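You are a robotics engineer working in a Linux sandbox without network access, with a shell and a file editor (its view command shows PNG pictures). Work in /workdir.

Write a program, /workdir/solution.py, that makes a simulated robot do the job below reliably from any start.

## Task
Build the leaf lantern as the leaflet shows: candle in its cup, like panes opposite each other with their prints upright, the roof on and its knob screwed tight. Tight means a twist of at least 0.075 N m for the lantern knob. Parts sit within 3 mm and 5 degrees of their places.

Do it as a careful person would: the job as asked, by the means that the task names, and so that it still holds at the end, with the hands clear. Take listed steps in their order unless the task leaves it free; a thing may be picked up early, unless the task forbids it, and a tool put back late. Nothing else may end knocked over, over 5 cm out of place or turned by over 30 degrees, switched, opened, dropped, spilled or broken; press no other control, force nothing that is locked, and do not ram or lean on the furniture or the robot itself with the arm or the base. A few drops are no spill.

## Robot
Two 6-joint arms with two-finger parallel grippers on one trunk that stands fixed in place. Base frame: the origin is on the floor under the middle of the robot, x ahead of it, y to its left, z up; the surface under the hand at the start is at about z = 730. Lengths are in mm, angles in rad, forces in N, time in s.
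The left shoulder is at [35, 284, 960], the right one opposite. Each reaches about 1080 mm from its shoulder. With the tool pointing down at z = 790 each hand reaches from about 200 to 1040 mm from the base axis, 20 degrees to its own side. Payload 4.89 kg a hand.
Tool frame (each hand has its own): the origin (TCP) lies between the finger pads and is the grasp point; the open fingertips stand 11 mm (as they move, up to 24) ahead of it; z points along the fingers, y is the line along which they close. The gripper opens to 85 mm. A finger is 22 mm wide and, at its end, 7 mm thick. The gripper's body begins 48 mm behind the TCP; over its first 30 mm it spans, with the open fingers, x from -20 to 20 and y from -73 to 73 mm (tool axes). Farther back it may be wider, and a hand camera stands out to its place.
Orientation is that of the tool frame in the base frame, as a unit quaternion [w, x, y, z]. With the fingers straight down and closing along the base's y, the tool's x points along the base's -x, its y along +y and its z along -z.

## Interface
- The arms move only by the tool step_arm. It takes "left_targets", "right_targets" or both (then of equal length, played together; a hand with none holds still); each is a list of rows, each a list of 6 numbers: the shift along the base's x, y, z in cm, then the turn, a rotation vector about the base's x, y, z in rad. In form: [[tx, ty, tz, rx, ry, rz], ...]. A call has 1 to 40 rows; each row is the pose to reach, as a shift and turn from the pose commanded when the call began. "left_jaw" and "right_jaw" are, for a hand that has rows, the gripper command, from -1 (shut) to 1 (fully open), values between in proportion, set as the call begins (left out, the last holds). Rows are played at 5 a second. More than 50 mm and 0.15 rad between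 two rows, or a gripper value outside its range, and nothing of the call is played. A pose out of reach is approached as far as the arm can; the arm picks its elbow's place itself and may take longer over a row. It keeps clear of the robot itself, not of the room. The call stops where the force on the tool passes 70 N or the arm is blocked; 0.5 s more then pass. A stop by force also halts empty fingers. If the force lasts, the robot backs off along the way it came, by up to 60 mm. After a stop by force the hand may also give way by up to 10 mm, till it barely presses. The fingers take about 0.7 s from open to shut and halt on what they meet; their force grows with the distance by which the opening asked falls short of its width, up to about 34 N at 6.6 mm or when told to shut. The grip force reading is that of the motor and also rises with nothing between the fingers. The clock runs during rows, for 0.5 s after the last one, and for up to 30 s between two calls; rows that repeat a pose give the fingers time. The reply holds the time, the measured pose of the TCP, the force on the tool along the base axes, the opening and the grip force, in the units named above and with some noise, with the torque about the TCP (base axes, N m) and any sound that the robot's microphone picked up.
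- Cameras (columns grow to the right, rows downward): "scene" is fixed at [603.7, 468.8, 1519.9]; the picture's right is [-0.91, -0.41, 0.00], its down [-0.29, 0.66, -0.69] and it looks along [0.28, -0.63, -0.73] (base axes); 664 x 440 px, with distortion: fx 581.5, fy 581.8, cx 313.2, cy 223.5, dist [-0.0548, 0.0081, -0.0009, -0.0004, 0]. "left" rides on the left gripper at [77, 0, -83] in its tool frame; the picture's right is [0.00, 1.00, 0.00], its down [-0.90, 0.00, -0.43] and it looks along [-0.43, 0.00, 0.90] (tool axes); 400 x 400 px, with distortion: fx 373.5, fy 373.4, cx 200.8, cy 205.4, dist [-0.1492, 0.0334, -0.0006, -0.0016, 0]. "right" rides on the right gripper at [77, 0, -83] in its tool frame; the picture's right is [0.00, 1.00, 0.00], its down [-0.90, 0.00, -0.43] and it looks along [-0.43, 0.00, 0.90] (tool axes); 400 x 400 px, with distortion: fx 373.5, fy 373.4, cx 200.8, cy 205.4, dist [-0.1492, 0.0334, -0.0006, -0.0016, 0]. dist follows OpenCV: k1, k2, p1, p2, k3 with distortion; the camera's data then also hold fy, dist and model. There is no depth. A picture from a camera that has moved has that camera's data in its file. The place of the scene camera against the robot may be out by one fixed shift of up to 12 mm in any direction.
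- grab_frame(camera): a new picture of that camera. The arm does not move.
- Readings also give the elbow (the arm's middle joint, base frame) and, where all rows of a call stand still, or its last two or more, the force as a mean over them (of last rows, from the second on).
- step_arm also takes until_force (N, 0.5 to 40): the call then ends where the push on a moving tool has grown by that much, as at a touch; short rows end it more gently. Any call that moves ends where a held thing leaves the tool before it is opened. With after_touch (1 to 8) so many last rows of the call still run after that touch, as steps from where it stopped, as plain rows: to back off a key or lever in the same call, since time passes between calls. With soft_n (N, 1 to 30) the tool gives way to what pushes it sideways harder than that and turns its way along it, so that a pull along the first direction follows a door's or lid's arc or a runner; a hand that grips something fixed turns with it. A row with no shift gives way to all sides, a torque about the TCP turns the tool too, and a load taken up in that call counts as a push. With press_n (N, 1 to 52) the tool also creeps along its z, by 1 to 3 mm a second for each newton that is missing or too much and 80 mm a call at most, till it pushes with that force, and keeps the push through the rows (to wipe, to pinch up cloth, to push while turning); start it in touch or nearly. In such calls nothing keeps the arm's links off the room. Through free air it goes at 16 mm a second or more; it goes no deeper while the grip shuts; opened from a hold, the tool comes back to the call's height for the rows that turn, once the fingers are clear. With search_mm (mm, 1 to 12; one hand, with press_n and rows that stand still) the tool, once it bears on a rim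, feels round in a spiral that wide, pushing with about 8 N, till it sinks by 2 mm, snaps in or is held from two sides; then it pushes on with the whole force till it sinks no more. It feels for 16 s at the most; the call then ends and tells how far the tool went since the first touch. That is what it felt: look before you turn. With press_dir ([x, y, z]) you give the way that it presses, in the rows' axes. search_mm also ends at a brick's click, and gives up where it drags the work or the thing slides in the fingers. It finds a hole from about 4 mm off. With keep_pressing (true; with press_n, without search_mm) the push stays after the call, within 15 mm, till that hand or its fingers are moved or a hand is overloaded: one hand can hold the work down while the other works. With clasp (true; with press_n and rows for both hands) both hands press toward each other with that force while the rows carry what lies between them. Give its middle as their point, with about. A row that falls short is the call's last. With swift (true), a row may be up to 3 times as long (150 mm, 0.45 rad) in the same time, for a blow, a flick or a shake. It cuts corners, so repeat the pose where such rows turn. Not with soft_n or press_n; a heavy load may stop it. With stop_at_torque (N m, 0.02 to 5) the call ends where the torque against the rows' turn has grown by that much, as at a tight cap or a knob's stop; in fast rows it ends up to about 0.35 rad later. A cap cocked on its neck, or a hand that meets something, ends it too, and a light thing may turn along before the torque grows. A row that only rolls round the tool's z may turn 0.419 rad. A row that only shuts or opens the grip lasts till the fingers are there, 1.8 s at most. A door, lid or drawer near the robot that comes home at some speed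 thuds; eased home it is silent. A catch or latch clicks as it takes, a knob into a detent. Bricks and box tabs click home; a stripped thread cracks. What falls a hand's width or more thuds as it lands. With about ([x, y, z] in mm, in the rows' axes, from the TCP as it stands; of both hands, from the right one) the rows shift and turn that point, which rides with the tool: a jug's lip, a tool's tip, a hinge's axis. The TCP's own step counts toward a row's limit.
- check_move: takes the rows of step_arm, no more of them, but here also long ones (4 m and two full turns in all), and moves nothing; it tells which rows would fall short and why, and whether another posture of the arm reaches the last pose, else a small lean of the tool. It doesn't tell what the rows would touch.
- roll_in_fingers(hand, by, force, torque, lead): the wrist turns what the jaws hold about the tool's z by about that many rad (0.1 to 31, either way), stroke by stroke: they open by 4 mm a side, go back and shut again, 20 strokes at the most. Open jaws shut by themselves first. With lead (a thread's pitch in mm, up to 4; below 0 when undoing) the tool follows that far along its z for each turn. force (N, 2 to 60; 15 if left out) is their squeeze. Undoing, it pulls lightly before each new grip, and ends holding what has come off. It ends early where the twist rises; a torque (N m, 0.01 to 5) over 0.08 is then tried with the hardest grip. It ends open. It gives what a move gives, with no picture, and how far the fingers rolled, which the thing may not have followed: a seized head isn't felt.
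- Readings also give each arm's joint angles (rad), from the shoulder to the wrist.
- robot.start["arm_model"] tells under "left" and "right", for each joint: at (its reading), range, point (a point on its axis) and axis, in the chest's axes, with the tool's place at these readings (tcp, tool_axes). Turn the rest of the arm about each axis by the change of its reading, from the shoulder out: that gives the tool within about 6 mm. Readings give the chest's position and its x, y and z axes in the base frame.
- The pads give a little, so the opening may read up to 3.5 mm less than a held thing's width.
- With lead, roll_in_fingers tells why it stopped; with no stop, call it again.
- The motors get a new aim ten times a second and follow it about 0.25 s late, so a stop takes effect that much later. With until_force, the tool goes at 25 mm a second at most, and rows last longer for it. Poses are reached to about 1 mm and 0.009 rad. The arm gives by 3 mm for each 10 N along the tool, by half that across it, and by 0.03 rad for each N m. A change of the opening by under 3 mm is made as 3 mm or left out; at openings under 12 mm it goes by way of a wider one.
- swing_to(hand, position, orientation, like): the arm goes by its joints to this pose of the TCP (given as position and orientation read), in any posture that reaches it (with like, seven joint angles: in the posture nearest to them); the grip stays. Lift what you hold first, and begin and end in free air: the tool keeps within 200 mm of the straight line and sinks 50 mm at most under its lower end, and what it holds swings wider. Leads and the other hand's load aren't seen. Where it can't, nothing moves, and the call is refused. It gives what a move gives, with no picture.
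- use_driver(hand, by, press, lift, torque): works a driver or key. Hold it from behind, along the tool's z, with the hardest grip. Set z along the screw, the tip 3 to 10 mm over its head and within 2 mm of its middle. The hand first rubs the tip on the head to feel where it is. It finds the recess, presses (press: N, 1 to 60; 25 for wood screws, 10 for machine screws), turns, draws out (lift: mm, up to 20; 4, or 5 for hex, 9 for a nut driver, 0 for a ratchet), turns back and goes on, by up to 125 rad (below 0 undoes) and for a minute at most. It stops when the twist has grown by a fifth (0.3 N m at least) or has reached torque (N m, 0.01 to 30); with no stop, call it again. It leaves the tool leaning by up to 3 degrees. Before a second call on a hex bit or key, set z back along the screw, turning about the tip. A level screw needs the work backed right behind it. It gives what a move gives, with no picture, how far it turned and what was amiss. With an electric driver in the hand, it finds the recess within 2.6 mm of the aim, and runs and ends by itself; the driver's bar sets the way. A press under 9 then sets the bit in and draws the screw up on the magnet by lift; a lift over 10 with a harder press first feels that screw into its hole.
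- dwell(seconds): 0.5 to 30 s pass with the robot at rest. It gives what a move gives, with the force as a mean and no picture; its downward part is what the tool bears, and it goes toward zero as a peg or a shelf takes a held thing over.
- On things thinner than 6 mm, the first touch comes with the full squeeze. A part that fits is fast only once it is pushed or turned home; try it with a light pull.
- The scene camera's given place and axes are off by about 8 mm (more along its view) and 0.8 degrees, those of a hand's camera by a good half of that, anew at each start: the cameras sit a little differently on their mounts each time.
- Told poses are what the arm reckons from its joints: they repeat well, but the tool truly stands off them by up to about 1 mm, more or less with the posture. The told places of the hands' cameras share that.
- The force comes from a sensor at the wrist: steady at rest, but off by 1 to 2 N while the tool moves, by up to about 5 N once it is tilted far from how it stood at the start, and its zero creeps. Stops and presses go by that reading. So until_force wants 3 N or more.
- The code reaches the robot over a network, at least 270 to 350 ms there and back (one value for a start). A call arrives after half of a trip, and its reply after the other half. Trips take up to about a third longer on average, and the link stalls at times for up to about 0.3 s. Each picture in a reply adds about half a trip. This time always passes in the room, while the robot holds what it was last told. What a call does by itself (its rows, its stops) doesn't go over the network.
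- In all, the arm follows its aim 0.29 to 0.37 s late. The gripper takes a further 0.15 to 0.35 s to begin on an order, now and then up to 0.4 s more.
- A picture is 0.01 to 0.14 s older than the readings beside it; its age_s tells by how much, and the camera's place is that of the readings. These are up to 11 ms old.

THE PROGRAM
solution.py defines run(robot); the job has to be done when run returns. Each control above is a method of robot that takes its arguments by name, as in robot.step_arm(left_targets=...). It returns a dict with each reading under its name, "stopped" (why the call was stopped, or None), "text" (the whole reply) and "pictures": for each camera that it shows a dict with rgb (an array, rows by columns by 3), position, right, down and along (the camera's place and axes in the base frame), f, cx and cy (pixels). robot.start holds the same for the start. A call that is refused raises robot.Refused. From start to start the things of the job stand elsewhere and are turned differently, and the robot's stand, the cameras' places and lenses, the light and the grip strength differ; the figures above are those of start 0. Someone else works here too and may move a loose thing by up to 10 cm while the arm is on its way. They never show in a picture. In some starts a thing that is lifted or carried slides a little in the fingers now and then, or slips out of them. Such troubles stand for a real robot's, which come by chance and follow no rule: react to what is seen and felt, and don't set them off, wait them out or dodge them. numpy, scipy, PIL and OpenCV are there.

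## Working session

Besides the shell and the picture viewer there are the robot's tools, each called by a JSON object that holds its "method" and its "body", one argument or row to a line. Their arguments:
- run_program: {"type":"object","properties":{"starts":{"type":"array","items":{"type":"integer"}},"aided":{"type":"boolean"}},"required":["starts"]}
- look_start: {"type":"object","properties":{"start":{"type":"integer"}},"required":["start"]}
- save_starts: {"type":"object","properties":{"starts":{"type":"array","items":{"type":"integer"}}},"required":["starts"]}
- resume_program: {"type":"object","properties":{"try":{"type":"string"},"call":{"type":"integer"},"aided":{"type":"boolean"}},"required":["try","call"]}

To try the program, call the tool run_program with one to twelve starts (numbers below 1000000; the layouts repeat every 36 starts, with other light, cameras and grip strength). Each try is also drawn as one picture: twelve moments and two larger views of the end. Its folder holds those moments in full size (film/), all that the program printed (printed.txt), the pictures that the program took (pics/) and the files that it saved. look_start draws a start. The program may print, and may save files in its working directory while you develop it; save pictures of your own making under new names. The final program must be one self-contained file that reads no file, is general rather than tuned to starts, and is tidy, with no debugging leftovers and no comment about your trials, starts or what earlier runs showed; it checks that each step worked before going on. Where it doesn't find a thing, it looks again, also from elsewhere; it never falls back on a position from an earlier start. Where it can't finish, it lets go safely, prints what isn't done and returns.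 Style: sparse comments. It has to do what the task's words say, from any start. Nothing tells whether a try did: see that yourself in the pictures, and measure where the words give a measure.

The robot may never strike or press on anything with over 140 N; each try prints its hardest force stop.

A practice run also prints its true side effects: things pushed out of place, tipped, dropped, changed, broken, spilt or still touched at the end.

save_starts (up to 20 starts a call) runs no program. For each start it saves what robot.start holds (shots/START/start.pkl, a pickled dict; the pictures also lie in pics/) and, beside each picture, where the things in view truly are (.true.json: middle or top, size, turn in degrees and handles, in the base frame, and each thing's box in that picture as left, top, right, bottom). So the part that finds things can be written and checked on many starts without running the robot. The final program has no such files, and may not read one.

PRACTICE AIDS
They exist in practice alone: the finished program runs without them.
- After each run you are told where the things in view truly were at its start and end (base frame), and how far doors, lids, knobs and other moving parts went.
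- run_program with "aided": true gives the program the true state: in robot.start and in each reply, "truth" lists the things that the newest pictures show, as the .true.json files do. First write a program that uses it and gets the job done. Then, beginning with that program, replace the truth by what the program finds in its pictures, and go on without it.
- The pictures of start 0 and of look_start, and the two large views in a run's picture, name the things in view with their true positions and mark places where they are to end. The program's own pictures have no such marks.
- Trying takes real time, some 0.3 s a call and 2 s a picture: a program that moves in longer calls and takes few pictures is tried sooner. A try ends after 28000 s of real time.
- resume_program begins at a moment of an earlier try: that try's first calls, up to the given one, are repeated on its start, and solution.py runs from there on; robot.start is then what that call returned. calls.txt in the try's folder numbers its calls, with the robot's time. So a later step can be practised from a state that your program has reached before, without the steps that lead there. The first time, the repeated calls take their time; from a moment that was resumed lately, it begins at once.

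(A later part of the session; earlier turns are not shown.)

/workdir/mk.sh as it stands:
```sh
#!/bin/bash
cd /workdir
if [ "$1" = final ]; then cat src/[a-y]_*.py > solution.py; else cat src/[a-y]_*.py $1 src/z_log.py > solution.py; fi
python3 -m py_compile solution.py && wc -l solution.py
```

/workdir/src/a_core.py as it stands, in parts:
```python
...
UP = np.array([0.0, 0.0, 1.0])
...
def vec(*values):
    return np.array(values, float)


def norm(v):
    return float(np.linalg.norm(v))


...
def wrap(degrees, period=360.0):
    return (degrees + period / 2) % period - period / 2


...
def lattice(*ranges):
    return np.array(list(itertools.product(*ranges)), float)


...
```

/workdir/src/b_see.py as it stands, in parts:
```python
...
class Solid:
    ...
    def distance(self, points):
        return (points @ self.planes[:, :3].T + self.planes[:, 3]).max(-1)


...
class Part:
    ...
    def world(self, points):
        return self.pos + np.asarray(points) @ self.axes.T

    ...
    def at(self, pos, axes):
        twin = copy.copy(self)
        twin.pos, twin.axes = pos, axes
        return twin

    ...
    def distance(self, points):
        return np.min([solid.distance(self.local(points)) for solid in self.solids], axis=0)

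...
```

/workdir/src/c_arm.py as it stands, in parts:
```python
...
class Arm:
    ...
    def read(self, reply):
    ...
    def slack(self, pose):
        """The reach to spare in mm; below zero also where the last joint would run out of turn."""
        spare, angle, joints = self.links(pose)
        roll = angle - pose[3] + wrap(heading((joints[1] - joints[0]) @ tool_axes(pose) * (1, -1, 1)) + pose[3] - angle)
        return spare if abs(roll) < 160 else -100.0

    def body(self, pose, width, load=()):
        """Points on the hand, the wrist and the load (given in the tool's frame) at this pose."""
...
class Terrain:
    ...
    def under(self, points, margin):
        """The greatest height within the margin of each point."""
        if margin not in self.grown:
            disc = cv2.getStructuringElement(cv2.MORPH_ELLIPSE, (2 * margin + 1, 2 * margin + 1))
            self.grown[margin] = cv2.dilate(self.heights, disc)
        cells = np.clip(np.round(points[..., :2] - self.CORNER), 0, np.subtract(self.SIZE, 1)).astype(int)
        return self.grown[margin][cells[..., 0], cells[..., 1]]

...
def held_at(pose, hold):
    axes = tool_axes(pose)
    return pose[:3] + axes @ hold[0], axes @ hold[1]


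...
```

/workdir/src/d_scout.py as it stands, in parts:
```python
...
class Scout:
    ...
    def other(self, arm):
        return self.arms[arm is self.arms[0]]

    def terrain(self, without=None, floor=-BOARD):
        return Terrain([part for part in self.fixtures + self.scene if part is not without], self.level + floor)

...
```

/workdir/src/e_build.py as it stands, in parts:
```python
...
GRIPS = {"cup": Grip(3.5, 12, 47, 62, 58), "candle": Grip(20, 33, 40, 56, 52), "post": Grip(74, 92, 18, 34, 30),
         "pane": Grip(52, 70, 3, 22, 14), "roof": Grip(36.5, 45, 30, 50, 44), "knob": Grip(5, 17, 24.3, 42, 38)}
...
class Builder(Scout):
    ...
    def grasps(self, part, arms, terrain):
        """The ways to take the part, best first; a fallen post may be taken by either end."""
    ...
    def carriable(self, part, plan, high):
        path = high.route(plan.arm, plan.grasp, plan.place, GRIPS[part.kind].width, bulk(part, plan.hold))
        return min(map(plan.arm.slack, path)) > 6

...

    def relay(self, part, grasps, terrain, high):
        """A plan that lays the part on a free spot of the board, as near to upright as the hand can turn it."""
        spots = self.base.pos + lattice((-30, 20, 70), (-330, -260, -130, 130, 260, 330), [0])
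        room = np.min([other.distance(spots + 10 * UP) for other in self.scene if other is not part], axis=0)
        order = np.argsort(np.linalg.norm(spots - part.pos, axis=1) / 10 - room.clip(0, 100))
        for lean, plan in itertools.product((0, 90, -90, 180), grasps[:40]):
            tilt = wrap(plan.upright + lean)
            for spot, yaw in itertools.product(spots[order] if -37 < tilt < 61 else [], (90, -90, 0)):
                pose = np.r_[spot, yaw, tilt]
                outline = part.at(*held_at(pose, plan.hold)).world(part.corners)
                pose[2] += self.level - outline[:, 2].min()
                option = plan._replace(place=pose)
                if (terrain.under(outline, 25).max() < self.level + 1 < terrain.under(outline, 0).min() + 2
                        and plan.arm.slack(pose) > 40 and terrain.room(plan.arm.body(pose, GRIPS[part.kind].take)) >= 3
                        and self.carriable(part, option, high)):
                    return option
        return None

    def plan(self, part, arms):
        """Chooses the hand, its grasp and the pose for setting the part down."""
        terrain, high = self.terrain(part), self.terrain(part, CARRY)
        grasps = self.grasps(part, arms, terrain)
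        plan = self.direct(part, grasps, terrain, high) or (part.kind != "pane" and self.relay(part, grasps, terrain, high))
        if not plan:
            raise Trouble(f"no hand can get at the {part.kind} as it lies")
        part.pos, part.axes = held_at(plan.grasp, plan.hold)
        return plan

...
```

```bash
cd /workdir && python3 - <<'EOF'
p='src/e_build.py'; s=open(p).read()
old=s[s.index("    def relay("):s.index("    def plan(")]
new='''    def relay(self, part, grasps, terrain, high):
        """A plan that lays the part on a free spot of the board, as near to upright as the hand can turn it."""
        spots = self.base.pos + lattice((-30, 20, 70), (-330, -260, -130, 130, 260, 330), [0])
        room = np.min([other.distance(spots + 10 * UP) for other in self.scene if other is not part], axis=0)
        order = np.argsort(np.linalg.norm(spots - part.pos, axis=1) / 10 - room.clip(0, 100))
        for lean, plan in itertools.product((0, 90, -90, 180), grasps[:40]):
            tilt = wrap(plan.upright + lean)
            for spot, yaw in itertools.product(spots[order] if -37 < tilt < 61 else [], (90, -90, 0)):
                outline = part.at(*held_at(vec(0, 0, 0, yaw, tilt), plan.hold)).world(part.corners)
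                pose = np.r_[spot - np.r_[outline[:, :2].mean(0), outline[:, 2].min()], yaw, tilt]
                arm, outline, option = plan.arm, outline + pose[:3], plan._replace(place=pose)
                free = terrain.under(outline, 20).max() - terrain.under(outline, 0).min() < 1
                if (free and arm.slack(pose) > 40 and terrain.room(arm.body(pose, GRIPS[part.kind].take)) >= 3
                        and self.carriable(part, option, high)):
                    return option
        return None

'''
s=s.replace(old,new)
open(p,'w').write(s)
EOF
OMP_NUM_THREADS=1 python3 /tmp/p3.py "(('candle',90,24),('post1',90,30))" | grep -c NONE;  OMP_NUM_THREADS=1 python3 /tmp/p3.py "(('candle',90,24),('post1',90,30))" | grep NONE; python3 /tmp/p1.py | tail -13; ./mk.sh src/dev_drop.py
```

```text
21
candle 90 792 25 [ -53. -183.   20.] 97 NONE grasps 0 0.4
candle 90 742 25 [  9. 102.  20.] -18 NONE grasps 0 0.5
candle 90 792 75 [ 172. -194.   20.] -176 NONE grasps 0 0.3
candle 90 742 75 [96. 83. 20.] 103 NONE grasps 0 0.5
candle 90 742 -75 [  71. -210.   38.] 180 NONE grasps 0 0.3
candle 90 792 -75 [  21. -168.   38.] -19 NONE grasps 0 0.4
candle 90 742 25 [153. -74.  20.] 53 NONE grasps 0 0.4
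candle 90 792 25 [-63. -85.  20.] 155 NONE grasps 0 0.5
candle 90 792 75 [ 220. -231.   20.] -40 NONE grasps 0 0.3
candle 90 792 -75 [218. -83.  20.] -30 NONE grasps 0 0.4
candle 90 742 25 [  86. -184.   38.] -7 NONE grasps 0 0.3
candle 90 742 -75 [104.   5.  20.] -138 NONE grasps 0 0.5
candle 90 742 25 [96. 11. 20.] -114 NONE grasps 0 0.6
post1 90 792 -75 [218.  71.   9.] -78 NONE grasps 0 0.3
post1 90 792 75 [ 193. -172.    9.] -52 NONE grasps 0 0.3
post1 90 792 75 [ 83. -45.   9.] -118 NONE grasps 0 0.3
post1 90 792 75 [  61. -108.   18.] 162 NONE grasps 0 0.3
post1 90 792 75 [184.  78.   9.] 75 NONE grasps 0 0.1
post1 90 742 -75 [  52. -221.   18.] -160 NONE grasps 0 0.2
post1 90 792 -75 [ 53. -91.   9.] 0 NONE grasps 0 0.3
post1 90 792 75 [ 188. -245.    9.] -41 NONE grasps 0 0.2
792 -75
  cup right [923.  -1. 768.  45.  20.] 45 slack 41 room 12 0.29
  candle right [925. -76. 785.  15.  12.] 15 slack 43 room 12 0.3
  post0 right [ 802. -210.  839.    0.    0.] 0 slack 147 room 12 0.14
  post1 right [ 802. -270.  839.    0.    0.] 0 slack 161 room 12 0.14
  post2 right [ 862. -210.  839.    0.    0.] 0 slack 89 room 12 0.14
  post3 right [ 862. -270.  839.    0.    0.] 0 slack 102 room 12 0.17
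  pane0 left [788. 113. 819. -90.  20.] -90 slack 162 room 12 0.14
  pane3 left [952. 115. 819. -90.  32.] -90 slack 15 room 12 0.12
  pane1 left [840. 111. 818. -90.   8.] 0 slack 94 room 12 0.16
  pane2 left [896. 110. 817. -90.   0.] 0 slack 29 room 12 0.12
  roof right [ 902. -390.  801.    0.    0.] 0 slack 81 room 12 0.14
  knob right [ 925. -143.  771.   15.    8.] 15 slack 51 room 5 0.26
1424 solution.py
```

{"method": "run_program", "body": {
  "starts": [4,8,9,11,13,16,19,26],
  "aided": true
}}

```text
start 4: the program ran to its end; ended at 1284 s after 513 calls; force stops 0; side effects: none; picture: runs/025_start4/film.png
truly, at the start (base frame, mm): lantern cup middle [877.0, 53.0, 751.0], turned -90.0 degrees; battery candle middle [877.0, -25.0, 772.0], turned -90.0 degrees; grooved post middle [752.0, -160.0, 796.0], turned -90.0 degrees; grooved post middle [752.0, -220.0, 796.0], turned -90.0 degrees; grooved post middle [812.0, -160.0, 796.0], turned -90.0 degrees; grooved post middle [812.0, -220.0, 796.0], turned -90.0 degrees; fern pane middle [738.0, 160.0, 785.0], turned -90.0 degrees; fern pane middle [902.0, 160.0, 785.0], turned -90.0 degrees; berry pane middle [790.0, 160.0, 785.0], turned -90.0 degrees; berry pane middle [846.0, 160.0, 785.0], turned -90.0 degrees; lantern roof middle [852.0, -340.0, 772.0], turned -90.0 degrees; lantern knob middle [877.0, -93.0, 755.0], turned -90.0 degrees; slate lantern base middle [742.0, -25.0, 757.0], turned -90.0 degrees; lantern board middle [812.0, -25.0, 744.0], turned -90.0 degrees
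truly, at the end (base frame, mm): lantern cup middle [743.0, -25.0, 777.0], turned -71.0 degrees; battery candle middle [832.0, -72.0, 760.0], turned -180.0 degrees; grooved post middle [791.0, -72.0, 804.0], turned 90.0 degrees; grooved post middle [777.0, -258.0, 763.0], turned 90.0 degrees; grooved post middle [695.0, -73.0, 804.0], turned -90.0 degrees; grooved post middle [694.0, 23.0, 804.0], turned -90.0 degrees; fern pane middle [739.0, 160.0, 785.0], turned -90.0 degrees; fern pane middle [902.0, 160.0, 785.0], turned -90.0 degrees; berry pane middle [790.0, 160.0, 785.0], turned -90.0 degrees; berry pane middle [846.0, 160.0, 785.0], turned -90.0 degrees; lantern roof middle [852.0, -340.0, 772.0], turned -90.0 degrees; lantern knob middle [877.0, -93.0, 755.0], turned -90.0 degrees; bud posy middle [752.0, 658.0, 806.0], turned -90.0 degrees
TROUBLE the candle could not be placed
TROUBLE no hand can get at the post as it lies
Stopped: posts missing. Not done: 1 roof(s) not placed, 1 candle(s) not placed, 1 knob(s) not placed, 1 post(s) not placed, 4 pane(s) not placed, knob not tight.

start 8: the program ran to its end; ended at 1020 s after 371 calls; force stops 0; side effects: none; picture: runs/025_start8/film.png
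truly, at the start (base frame, mm): lantern cup middle [927.0, 103.0, 751.0], turned -90.0 degrees; battery candle middle [927.0, 25.0, 772.0], turned -90.0 degrees; grooved post middle [802.0, -110.0, 796.0], turned -90.0 degrees; grooved post middle [802.0, -170.0, 796.0], turned -90.0 degrees; grooved post middle [862.0, -110.0, 796.0], turned -90.0 degrees; grooved post middle [862.0, -170.0, 796.0], turned -90.0 degrees; fern pane middle [788.0, 210.0, 785.0], turned -90.0 degrees; fern pane middle [952.0, 210.0, 785.0], turned -90.0 degrees; berry pane middle [840.0, 210.0, 785.0], turned -90.0 degrees; berry pane middle [896.0, 210.0, 785.0], turned -90.0 degrees; lantern roof middle [902.0, -290.0, 772.0], turned -90.0 degrees; lantern knob middle [927.0, -43.0, 755.0], turned -90.0 degrees
truly, at the end (base frame, mm): grooved post middle [840.0, 73.0, 804.0], turned -90.0 degrees; grooved post middle [744.0, -23.0, 804.0], turned -90.0 degrees; grooved post middle [744.0, 73.0, 804.0], turned -89.0 degrees; fern pane middle [744.0, 25.0, 811.0], turned -90.0 degrees; berry pane middle [792.0, 73.0, 811.0], turned 0.0 degrees; lantern roof middle [792.0, 25.0, 882.0], turned -89.0 degrees; lantern knob middle [792.0, 25.0, 917.0], turned -76.0 degrees

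start 9: the program ran to its end; ended at 1206 s after 475 calls; force stops 0; side effects: none; picture: runs/025_start9/film.png
truly, at the start (base frame, mm): lantern cup middle [877.0, 153.0, 751.0], turned -90.0 degrees; battery candle middle [877.0, 75.0, 772.0], turned -90.0 degrees; grooved post middle [752.0, -60.0, 796.0], turned -90.0 degrees; grooved post middle [752.0, -120.0, 796.0], turned -90.0 degrees; grooved post middle [812.0, -60.0, 796.0], turned -90.0 degrees; grooved post middle [812.0, -120.0, 796.0], turned -90.0 degrees; fern pane middle [738.0, 260.0, 785.0], turned -90.0 degrees; fern pane middle [902.0, 260.0, 785.0], turned -90.0 degrees; berry pane middle [790.0, 260.0, 785.0], turned -90.0 degrees; berry pane middle [846.0, 260.0, 785.0], turned -90.0 degrees; lantern roof middle [852.0, -240.0, 772.0], turned -90.0 degrees; lantern knob middle [877.0, 7.0, 755.0], turned -90.0 degrees; slate lantern base middle [742.0, 75.0, 757.0], turned -90.0 degrees
truly, at the end (base frame, mm): grooved post middle [790.0, 27.0, 804.0], turned -90.0 degrees; grooved post middle [790.0, 123.0, 804.0], turned -90.0 degrees; grooved post middle [694.0, 123.0, 804.0], turned -90.0 degrees; grooved post middle [694.0, 27.0, 804.0], turned -89.0 degrees; berry pane middle [742.0, 27.0, 811.0], turned 0.0 degrees; berry pane middle [742.0, 123.0, 811.0], turned 0.0 degrees; lantern roof middle [742.0, 74.0, 882.0], turned -90.0 degrees; lantern knob middle [986.0, 28.0, 745.0], turned -33.0 degrees
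TROUBLE the knob was not found again
Stopped: the knob was not found again. Not done: 1 knob(s) not placed, knob not tight.

start 11: the program ran to its end; ended at 1019 s after 419 calls; force stops 0; side effects: none; picture: runs/025_start11/film.png
truly, at the start (base frame, mm): lantern cup middle [927.0, 153.0, 751.0], turned -90.0 degrees; battery candle middle [927.0, 75.0, 772.0], turned -90.0 degrees; grooved post middle [802.0, -60.0, 796.0], turned -90.0 degrees; grooved post middle [802.0, -120.0, 796.0], turned -90.0 degrees; grooved post middle [862.0, -60.0, 796.0], turned -90.0 degrees; grooved post middle [862.0, -120.0, 796.0], turned -90.0 degrees; fern pane middle [788.0, 260.0, 785.0], turned -90.0 degrees; fern pane middle [952.0, 260.0, 785.0], turned -90.0 degrees; berry pane middle [840.0, 260.0, 785.0], turned -90.0 degrees; berry pane middle [896.0, 260.0, 785.0], turned -90.0 degrees; lantern roof middle [902.0, -240.0, 772.0], turned -90.0 degrees; lantern knob middle [927.0, 7.0, 755.0], turned -90.0 degrees; slate lantern base middle [792.0, 75.0, 757.0], turned -90.0 degrees; lantern board middle [862.0, 75.0, 744.0], turned -90.0 degrees
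truly, at the end (base frame, mm): grooved post middle [840.0, 27.0, 804.0], turned -90.0 degrees; grooved post middle [744.0, 123.0, 804.0], turned -90.0 degrees; grooved post middle [744.0, 27.0, 804.0], turned -90.0 degrees; berry pane middle [792.0, 27.0, 811.0], turned 0.0 degrees; lantern roof middle [792.0, 75.0, 882.0], turned -90.0 degrees; lantern knob middle [912.0, 68.0, 755.0], turned 50.0 degrees
TROUBLE no hand can get at the knob as it lies
Stopped: no hand can get at the knob as it lies. Not done: 1 knob(s) not placed, knob not tight.

start 13: the program ran to its end; ended at 859 s after 342 calls; force stops 0; side effects: none; picture: runs/025_start13/film.png
truly, at the start (base frame, mm): lantern cup middle [927.0, 103.0, 751.0], turned -90.0 degrees; battery candle middle [927.0, 25.0, 772.0], turned -90.0 degrees; grooved post middle [802.0, -110.0, 796.0], turned -90.0 degrees; grooved post middle [802.0, -170.0, 796.0], turned -90.0 degrees; grooved post middle [862.0, -110.0, 796.0], turned -90.0 degrees; grooved post middle [862.0, -170.0, 796.0], turned -90.0 degrees; fern pane middle [788.0, 210.0, 785.0], turned -90.0 degrees; fern pane middle [952.0, 210.0, 785.0], turned -90.0 degrees; berry pane middle [840.0, 210.0, 785.0], turned -90.0 degrees; berry pane middle [896.0, 210.0, 785.0], turned -90.0 degrees; lantern roof middle [902.0, -290.0, 772.0], turned -90.0 degrees; lantern knob middle [927.0, -43.0, 755.0], turned -90.0 degrees
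truly, at the end (base frame, mm): battery candle middle [881.0, -8.0, 761.0], turned -5.0 degrees; grooved post middle [840.0, 73.0, 804.0], turned -90.0 degrees; grooved post middle [840.0, -23.0, 804.0], turned -90.0 degrees; grooved post middle [744.0, 73.0, 804.0], turned -90.0 degrees; grooved post middle [744.0, -23.0, 804.0], turned -90.0 degrees; fern pane middle [744.0, 26.0, 811.0], turned -90.0 degrees; berry pane middle [792.0, -23.0, 811.0], turned 0.0 degrees; berry pane middle [791.0, 73.0, 811.0], turned 1.0 degrees; lantern roof middle [792.0, 25.0, 882.0], turned -90.0 degrees; lantern knob middle [927.0, -43.0, 755.0], turned -90.0 degrees
TROUBLE no hand can get at the candle as it lies
TROUBLE no hand can get at the knob as it lies
Stopped: no hand can get at the knob as it lies. Not done: 1 candle(s) not placed, 1 knob(s) not placed, knob not tight.

start 16: the program ran to its end; ended at 1147 s after 393 calls; force stops 0; side effects: none; picture: runs/025_start16/film.png
truly, at the start (base frame, mm): lantern cup middle [927.0, 153.0, 751.0], turned -90.0 degrees; battery candle middle [927.0, 75.0, 772.0], turned -90.0 degrees; grooved post middle [802.0, -60.0, 796.0], turned -90.0 degrees; grooved post middle [802.0, -120.0, 796.0], turned -90.0 degrees; grooved post middle [862.0, -60.0, 796.0], turned -90.0 degrees; grooved post middle [862.0, -120.0, 796.0], turned -90.0 degrees; fern pane middle [788.0, 260.0, 785.0], turned -90.0 degrees; fern pane middle [952.0, 260.0, 785.0], turned -90.0 degrees; berry pane middle [840.0, 260.0, 785.0], turned -90.0 degrees; berry pane middle [896.0, 260.0, 785.0], turned -90.0 degrees; lantern roof middle [902.0, -240.0, 772.0], turned -90.0 degrees; lantern knob middle [927.0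, 7.0, 755.0], turned -90.0 degrees; slate lantern base middle [792.0, 75.0, 757.0], turned -90.0 degrees; lantern board middle [862.0, 75.0, 744.0], turned -90.0 degrees
truly, at the end (base frame, mm): grooved post middle [840.0, 27.0, 804.0], turned -88.0 degrees; grooved post middle [744.0, 123.0, 804.0], turned -89.0 degrees; grooved post middle [744.0, 27.0, 804.0], turned -90.0 degrees; fern pane middle [744.0, 74.0, 811.0], turned -90.0 degrees; berry pane middle [792.0, 27.0, 811.0], turned 0.0 degrees; lantern roof middle [792.0, 75.0, 882.0], turned -89.0 degrees; lantern knob middle [792.0, 75.0, 917.0], turned -109.0 degrees

start 19: the program ran to its end; ended at 315 s after 118 calls; force stops 0; side effects: none; picture: runs/025_start19/film.png
truly, at the start (base frame, mm): lantern cup middle [877.0, 103.0, 751.0], turned -90.0 degrees; battery candle middle [877.0, 25.0, 772.0], turned -90.0 degrees; grooved post middle [752.0, -110.0, 796.0], turned -90.0 degrees; grooved post middle [752.0, -170.0, 796.0], turned -90.0 degrees; grooved post middle [812.0, -110.0, 796.0], turned -90.0 degrees; grooved post middle [812.0, -170.0, 796.0], turned -90.0 degrees; fern pane middle [738.0, 210.0, 785.0], turned -90.0 degrees; fern pane middle [902.0, 210.0, 785.0], turned -90.0 degrees; berry pane middle [790.0, 210.0, 785.0], turned -90.0 degrees; berry pane middle [846.0, 210.0, 785.0], turned -90.0 degrees; lantern roof middle [852.0, -290.0, 772.0], turned -90.0 degrees; lantern knob middle [877.0, -43.0, 755.0], turned -90.0 degrees; slate lantern base middle [742.0, 25.0, 757.0], turned -90.0 degrees
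truly, at the end (base frame, mm): lantern cup middle [742.0, 25.0, 777.0], turned -90.0 degrees; battery candle middle [879.0, 74.0, 761.0], turned 15.0 degrees; grooved post middle [752.0, -110.0, 796.0], turned -90.0 degrees; grooved post middle [752.0, -170.0, 796.0], turned -90.0 degrees; grooved post middle [812.0, -110.0, 796.0], turned -90.0 degrees; grooved post middle [812.0, -170.0, 796.0], turned -90.0 degrees; fern pane middle [902.0, 210.0, 785.0], turned -90.0 degrees; berry pane middle [846.0, 210.0, 785.0], turned -90.0 degrees; lantern roof middle [852.0, -290.0, 772.0], turned -90.0 degrees; lantern knob middle [877.0, -43.0, 755.0], turned -90.0 degrees; lantern board middle [812.0, 25.0, 744.0], turned -90.0 degrees; slate lantern base middle [742.0, 25.0, 757.0], turned -90.0 degrees; lantern leaflet middle [1093.0, 39.0, 863.0], turned -90.0 degrees; swag leaflet middle [1289.0, 25.0, 863.0], turned -90.0 degrees
TROUBLE the left hand was held up on its way
TROUBLE the left hand was held up on its way
TROUBLE the left hand was held up on its way
TROUBLE the left hand was held up on its way
TROUBLE the left hand was held up on its way
Stopped: posts missing. Not done: 1 roof(s) not placed, 1 candle(s) not placed, 1 knob(s) not placed, 4 post(s) not placed, 4 pane(s) not placed, knob not tight.

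start 26: the program ran to its end; ended at 2469 s after 972 calls; force stops 0; side effects: none; picture: runs/025_start26/film.png
truly, at the start (base frame, mm): lantern cup middle [877.0, 103.0, 751.0], turned -90.0 degrees; battery candle middle [877.0, 25.0, 772.0], turned -90.0 degrees; grooved post middle [752.0, -110.0, 796.0], turned -90.0 degrees; grooved post middle [752.0, -170.0, 796.0], turned -90.0 degrees; grooved post middle [812.0, -110.0, 796.0], turned -90.0 degrees; grooved post middle [812.0, -170.0, 796.0], turned -90.0 degrees; fern pane middle [738.0, 210.0, 785.0], turned -90.0 degrees; fern pane middle [902.0, 210.0, 785.0], turned -90.0 degrees; berry pane middle [790.0, 210.0, 785.0], turned -90.0 degrees; berry pane middle [846.0, 210.0, 785.0], turned -90.0 degrees; lantern roof middle [852.0, -290.0, 772.0], turned -90.0 degrees; lantern knob middle [877.0, -43.0, 755.0], turned -90.0 degrees; slate lantern base middle [742.0, 25.0, 757.0], turned -90.0 degrees
truly, at the end (base frame, mm): battery candle middle [884.0, 16.0, 772.0], turned -105.0 degrees; grooved post middle [790.0, 73.0, 804.0], turned -90.0 degrees; grooved post middle [694.0, -23.0, 804.0], turned -90.0 degrees; grooved post middle [694.0, 73.0, 804.0], turned -89.0 degrees; fern pane middle [694.0, 24.0, 811.0], turned -90.0 degrees; berry pane middle [742.0, 73.0, 811.0], turned 1.0 degrees; lantern roof middle [742.0, 25.0, 882.0], turned -89.0 degrees; lantern knob middle [742.0, 25.0, 917.0], turned -100.0 degrees
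TROUBLE the candle could not be placed
```

```bash
cd /workdir && ls && wc -l src/* && cat mk.sh && ./st.py 025 | head -150
```

```text
__pycache__
cases.py
dev.py
ex.py
geo.py
lg.sh
lib0.py
mk.sh
mont.py
old
ov.py
pics
runs
shots
solution.py
src
st.py
start0
summ.py
v
   77 src/a_core.py
  459 src/b_see.py
  221 src/c_arm.py
  230 src/d_scout.py
   13 src/dev_arm.py
   42 src/dev_collect.py
   28 src/dev_drop.py
   13 src/dev_push.py
   49 src/dev_shape.py
    4 src/dev_survey.py
  338 src/e_build.py
   71 src/z_log.py
 1545 total
#!/bin/bash
cd /workdir
if [ "$1" = final ]; then cat src/[a-y]_*.py > solution.py; else cat src/[a-y]_*.py $1 src/z_log.py > solution.py; fi
python3 -m py_compile solution.py && wc -l solution.py
025_start11 steps 12 ['#419', 't1018'] ['TROUBLE no hand can get at the knob as it lies', 'Stopped: no hand can get at the knob as it lies. Not done: 1 knob(s) not placed, knob not tight.']
     1:cup #46 DROP cup 0.67 [828.9, 97.1, 800.4]
     1:cup #65 < identify cup@[829.2, 95.7, 766.7]lean3
     2:candle #89 DROP candle 0.22 [925.1, 74.8, 758.4]
     2:candle #114 < identify candle@[925.6, 74.0, 740.6]
     3:post #140 DROP post 0.51 [818.2, 25.2, 822.0]
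     3:post #160 < identify post@[819.7, 23.8, 766.8]
     4:post #185 DROP post 0.41 [801.3, -121.4, 800.8]
     4:post #205 < identify post@[800.4, -119.9, 740.9]
     4:post hold 0.87 1.55 0.95
     5:post hold 0.89 1.74 0.93
     12:knob #348 DROP knob 0.52 [893.2, 24.6, 901.2]
     12:knob #368 < identify None
     12:knob #376 < identify None
     12:knob #385 < identify None
     12:knob #394 < identify None
     12:knob #416 < identify knob@[910.7, 68.3, 768.3]lean179
     12:knob #416 TROUBLE no hand can get at the knob as it lies
025_start13 steps 12 ['#342', 't859'] ['TROUBLE no hand can get at the knob as it lies', 'Stopped: no hand can get at the knob as it lies. Not done: 1 candle(s) not placed, 1 knob(s) not placed, knob not tight.']
     1:cup #58 < identify cup@[868.8, 137.7, 740.5]
     1:cup #67 DROP cup 0.69 [805.0, 44.5, 800.7]
     1:cup #86 < identify cup@[809.7, 43.9, 770.0]lean11
     1:cup #94 lantern cup off [-0.9, -0.9, -0.1] tilt 8 mine 10.7 yaw 11.1
     1:cup #96 lantern cup off [-0.5, -1.3, -0.4] tilt 3 mine 0.1 yaw 10.4
     2:candle #110 DROP candle 0.69 [816.4, 26.2, 816.6]
     2:candle #130 < identify candle@[878.3, -38.5, 760.6]lean90
     2:candle #130 TROUBLE no hand can get at the candle as it lies
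     3:post #139 DROP post 0.44 [810.6, -66.0, 799.8]
     3:post #159 < identify post@[811.3, -66.4, 740.5]
     4:post #183 DROP post 0.23 [801.6, -169.2, 781.9]
     4:post #203 < identify post@[802.1, -169.1, 740.2]
     12:knob #338 TROUBLE no hand can get at the knob as it lies
025_start16 steps 12 ['#393', 't1146'] 
     1:cup #46 DROP cup 0.33 [926.9, 152.8, 800.2]
     1:cup #65 < identify cup@[926.3, 152.3, 740.0]
     2:candle #89 DROP candle 0.79 [791.5, 75.1, 815.6]
     2:candle #109 < identify candle@[791.2, 74.4, 773.0]
     3:post #118 DROP post 0.96 [838.5, 122.9, 796.1]
     3:post #137 < identify post@[839.6, 123.3, 747.7]
     4:post #146 DROP post 0.51 [815.1, -63.9, 800.5]
     4:post #166 < identify post@[811.1, -58.6, 774.2]lean103
     12:knob #310 DROP knob 0.22 [926.6, 8.9, 795.9]
     12:knob #330 < identify None
     12:knob #339 < identify None
     12:knob #348 < identify None
     12:knob #356 < identify knob@[925.7, 16.4, 752.8]lean90
025_start19 steps 6 ['#118', 't315'] ['TROUBLE the left hand was held up on its way', 'Stopped: posts missing. Not done: 1 roof(s) not placed, 1 candle(s) not placed, 1 knob(s) not placed, 4 post(s) not placed, 4 pane(s) not placed, knob not tight.']
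     1:cup #47 DROP cup 0.84 [743.5, 26.0, 803.0]
     1:cup #67 < identify cup@[743.9, 23.7, 766.5]
     2:candle #76 DROP candle 0.35 [878.0, 24.9, 801.5]
     2:candle #96 < identify None
     2:candle #105 < identify candle@[878.9, 42.0, 760.7]lean91
     2:candle #112 TROUBLE the left hand was held up on its way
     3:post #113 TROUBLE the left hand was held up on its way
     4:post #114 TROUBLE the left hand was held up on its way
     5:post #115 TROUBLE the left hand was held up on its way
     6:post #116 TROUBLE the left hand was held up on its way
025_start26 steps 12 ['#972', 't2469'] ['TROUBLE the candle could not be placed']
     1:cup #47 DROP cup 0.55 [819.8, 69.4, 800.4]
     1:cup #66 < identify cup@[866.5, 53.2, 740.3]
     1:cup #74 lantern cup off [-0.5, 1.1, 0.5] tilt 180 mine 0.7 yaw -35.1
     1:cup #76 lantern cup off [-0.1, 0.9, 1.1] tilt 180 mine 0.5 yaw -35.2
     2:candle #91 DROP candle 0.32 [885.4, 15.6, 801.0]
     2:candle #111 < identify candle@[885.4, 15.2, 740.9]
     2:candle tries13
     2:candle #195 < identify candle@[885.3, 15.8, 740.8]
     2:candle tries13
     2:candle #279 < identify candle@[885.2, 15.6, 740.9]
     2:candle tries13
     2:candle #363 < identify candle@[884.3, 15.1, 741.0]
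     2:candle tries13
     2:candle #447 < identify candle@[883.9, 15.0, 740.8]
     2:candle tries13
     2:candle #531 < identify candle@[883.6, 14.6, 741.0]
     2:candle tries13
     2:candle #615 < identify candle@[883.2, 14.9, 740.7]
     2:candle hold 0.86 2.54 0.87
     2:candle tries13
     2:candle #699 < identify candle@[883.3, 15.2, 740.9]
     2:candle #699 TROUBLE the candle could not be placed
     3:post #708 DROP post 0.75 [785.7, 54.8, 809.9]
     3:post #727 < identify post@[785.7, 54.6, 765.8]
     3:post hold 0.76 2.62 0.87
     4:post #752 DROP post 0.28 [752.0, -170.7, 782.4]
     4:post #772 < identify post@[751.9, -170.6, 740.7]
     4:post hold 0.87 1.79 0.94
     8:pane hold 0.89 4.27 0.87
     12:knob #915 DROP knob 0.39 [877.2, -42.5, 843.0]
025_start4 steps 6 ['#513', 't1284'] ['TROUBLE no hand can get at the post as it lies', 'Stopped: posts missing. Not done: 1 roof(s) not placed, 1 candle(s) not placed, 1 knob(s) not placed, 1 post(s) not placed, 4 pane(s) not placed, knob not tight.']
     1:cup #42 DROP cup 0.61 [800.1, 8.6, 801.0]
     1:cup #61 < identify cup@[814.4, 3.5, 758.9]lean50
     1:cup #71 lantern cup off [0.1, -0.2, -0.1] tilt 3 mine 0.2 yaw -41.1
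     1:cup hold 0.58 0.0 0.55
     2:candle #85 DROP candle 0.62 [789.6, -25.6, 817.7]
     2:candle #105 < identify candle@[793.4, -49.3, 787.3]lean89
     2:candle #130 < identify candle@[793.6, -49.5, 786.9]lean90
     2:candle #155 < identify candle@[793.6, -49.6, 787.1]lean89
     2:candle #180 < identify candle@[793.6, -49.5, 786.9]lean89
     2:candle #205 < identify candle@[793.6, -49.6, 787.0]lean90
     2:candle #230 < identify candle@[793.4, -49.5, 787.0]lean90
     2:candle #255 < identify candle@[793.5, -49.5, 787.5]lean90
     2:candle #280 < identify candle@[793.5, -49.5, 787.3]lean90
     2:candle #280 TROUBLE the candle could not be placed
     3:post #289 DROP post 0.46 [759.1, -170.5, 881.6]
     3:post #309 < identify post@[767.3, -310.3, 749.1]lean75
     3:post #309 TROUBLE no hand can get at the post as it lies
     4:post #318 DROP post 0.76 [789.9, -74.1, 817.4]
     4:post #338 < identify post@[765.4, -79.9, 776.1]lean90
     4:post hold 0.93 2.92 0.93
     4:post hold 0.92 2.7 0.94
     4:post #365 grooved post off [0.9, -0.5, 4.0] tilt 1 mine 0.3 yaw 0.9
     4:post hold 0.89 6.07 0.9
     4:post hold 0.9 4.55 0.9
     4:post hold 0.64 4.96 0.85
     4:post hold 0.72 4.43 0.88
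     4:post #397 grooved post off [0.7, -0.3, 3.5] tilt 1 mine 0.6 yaw 0.2
     4:post hold 0.72 11.61 0.74
     4:post tries13
     4:post #423 < identify post@[739.5, -102.0, 749.8]lean90
025_start8 steps 12 ['#371', 't1020'] 
     1:cup #46 DROP cup 0.36 [925.3, 102.7, 800.7]
     1:cup #65 < identify cup@[926.8, 102.1, 741.0]
     2:candle #90 DROP candle 0.83 [791.7, 24.7, 817.0]
     2:candle #110 < identify candle@[791.6, 24.4, 774.5]
     3:post #119 DROP post 0.43 [811.4, -64.5, 800.9]
     3:post #139 < identify post@[811.6, -64.0, 741.3]
     4:post #163 DROP post 0.98 [840.1, -22.0, 797.1]
     4:post #183 < identify post@[840.0, -22.8, 749.1]
     10:pane hold 0.82 3.25 0.92
     12:knob #313 DROP knob 0.27 [927.8, -43.3, 805.0]
     12:knob #333 < identify knob@[927.6, -43.1, 742.0]
     12:knob #344 lantern knob off [-0.6, -0.4, -0.5] tilt 2 mine 0.3 yaw -4.2
025_start9 steps 12 ['#475', 't1206'] ['TROUBLE the knob was not found again', 'Stopped: the knob was not found again. Not done: 1 knob(s) not placed, knob not tight.']
     1:cup #46 DROP cup 0.8 [741.8, 74.9, 802.4]
     1:cup #66 < identify cup@[741.8, 74.4, 765.9]
     2:candle #75 DROP candle 0.34 [875.6, 74.4, 799.9]
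     2:candle #94 < identify candle@[875.8, 74.3, 739.7]
     3:post #119 DROP post 0.68 [779.4, 56.6, 851.0]
     3:post #139 < identify post@[778.7, 55.9, 765.9]
     4:post #164 DROP post 0.92 [789.1, 26.5, 796.4]
     4:post #184 < identify post@[788.9, 26.5, 747.9]
     8:pane hold 0.87 2.57 0.86
     12:knob #329 < identify knob@[927.0, -5.2, 740.6]
     12:knob #338 DROP knob 0.31 [927.2, -5.5, 800.5]
     12:knob #358 < identify None
     12:knob #366 < identify None
     12:knob #375 < identify None
     12:knob #384 < identify None
     12:knob #406 < identify None
     12:knob #414 < identify None
```

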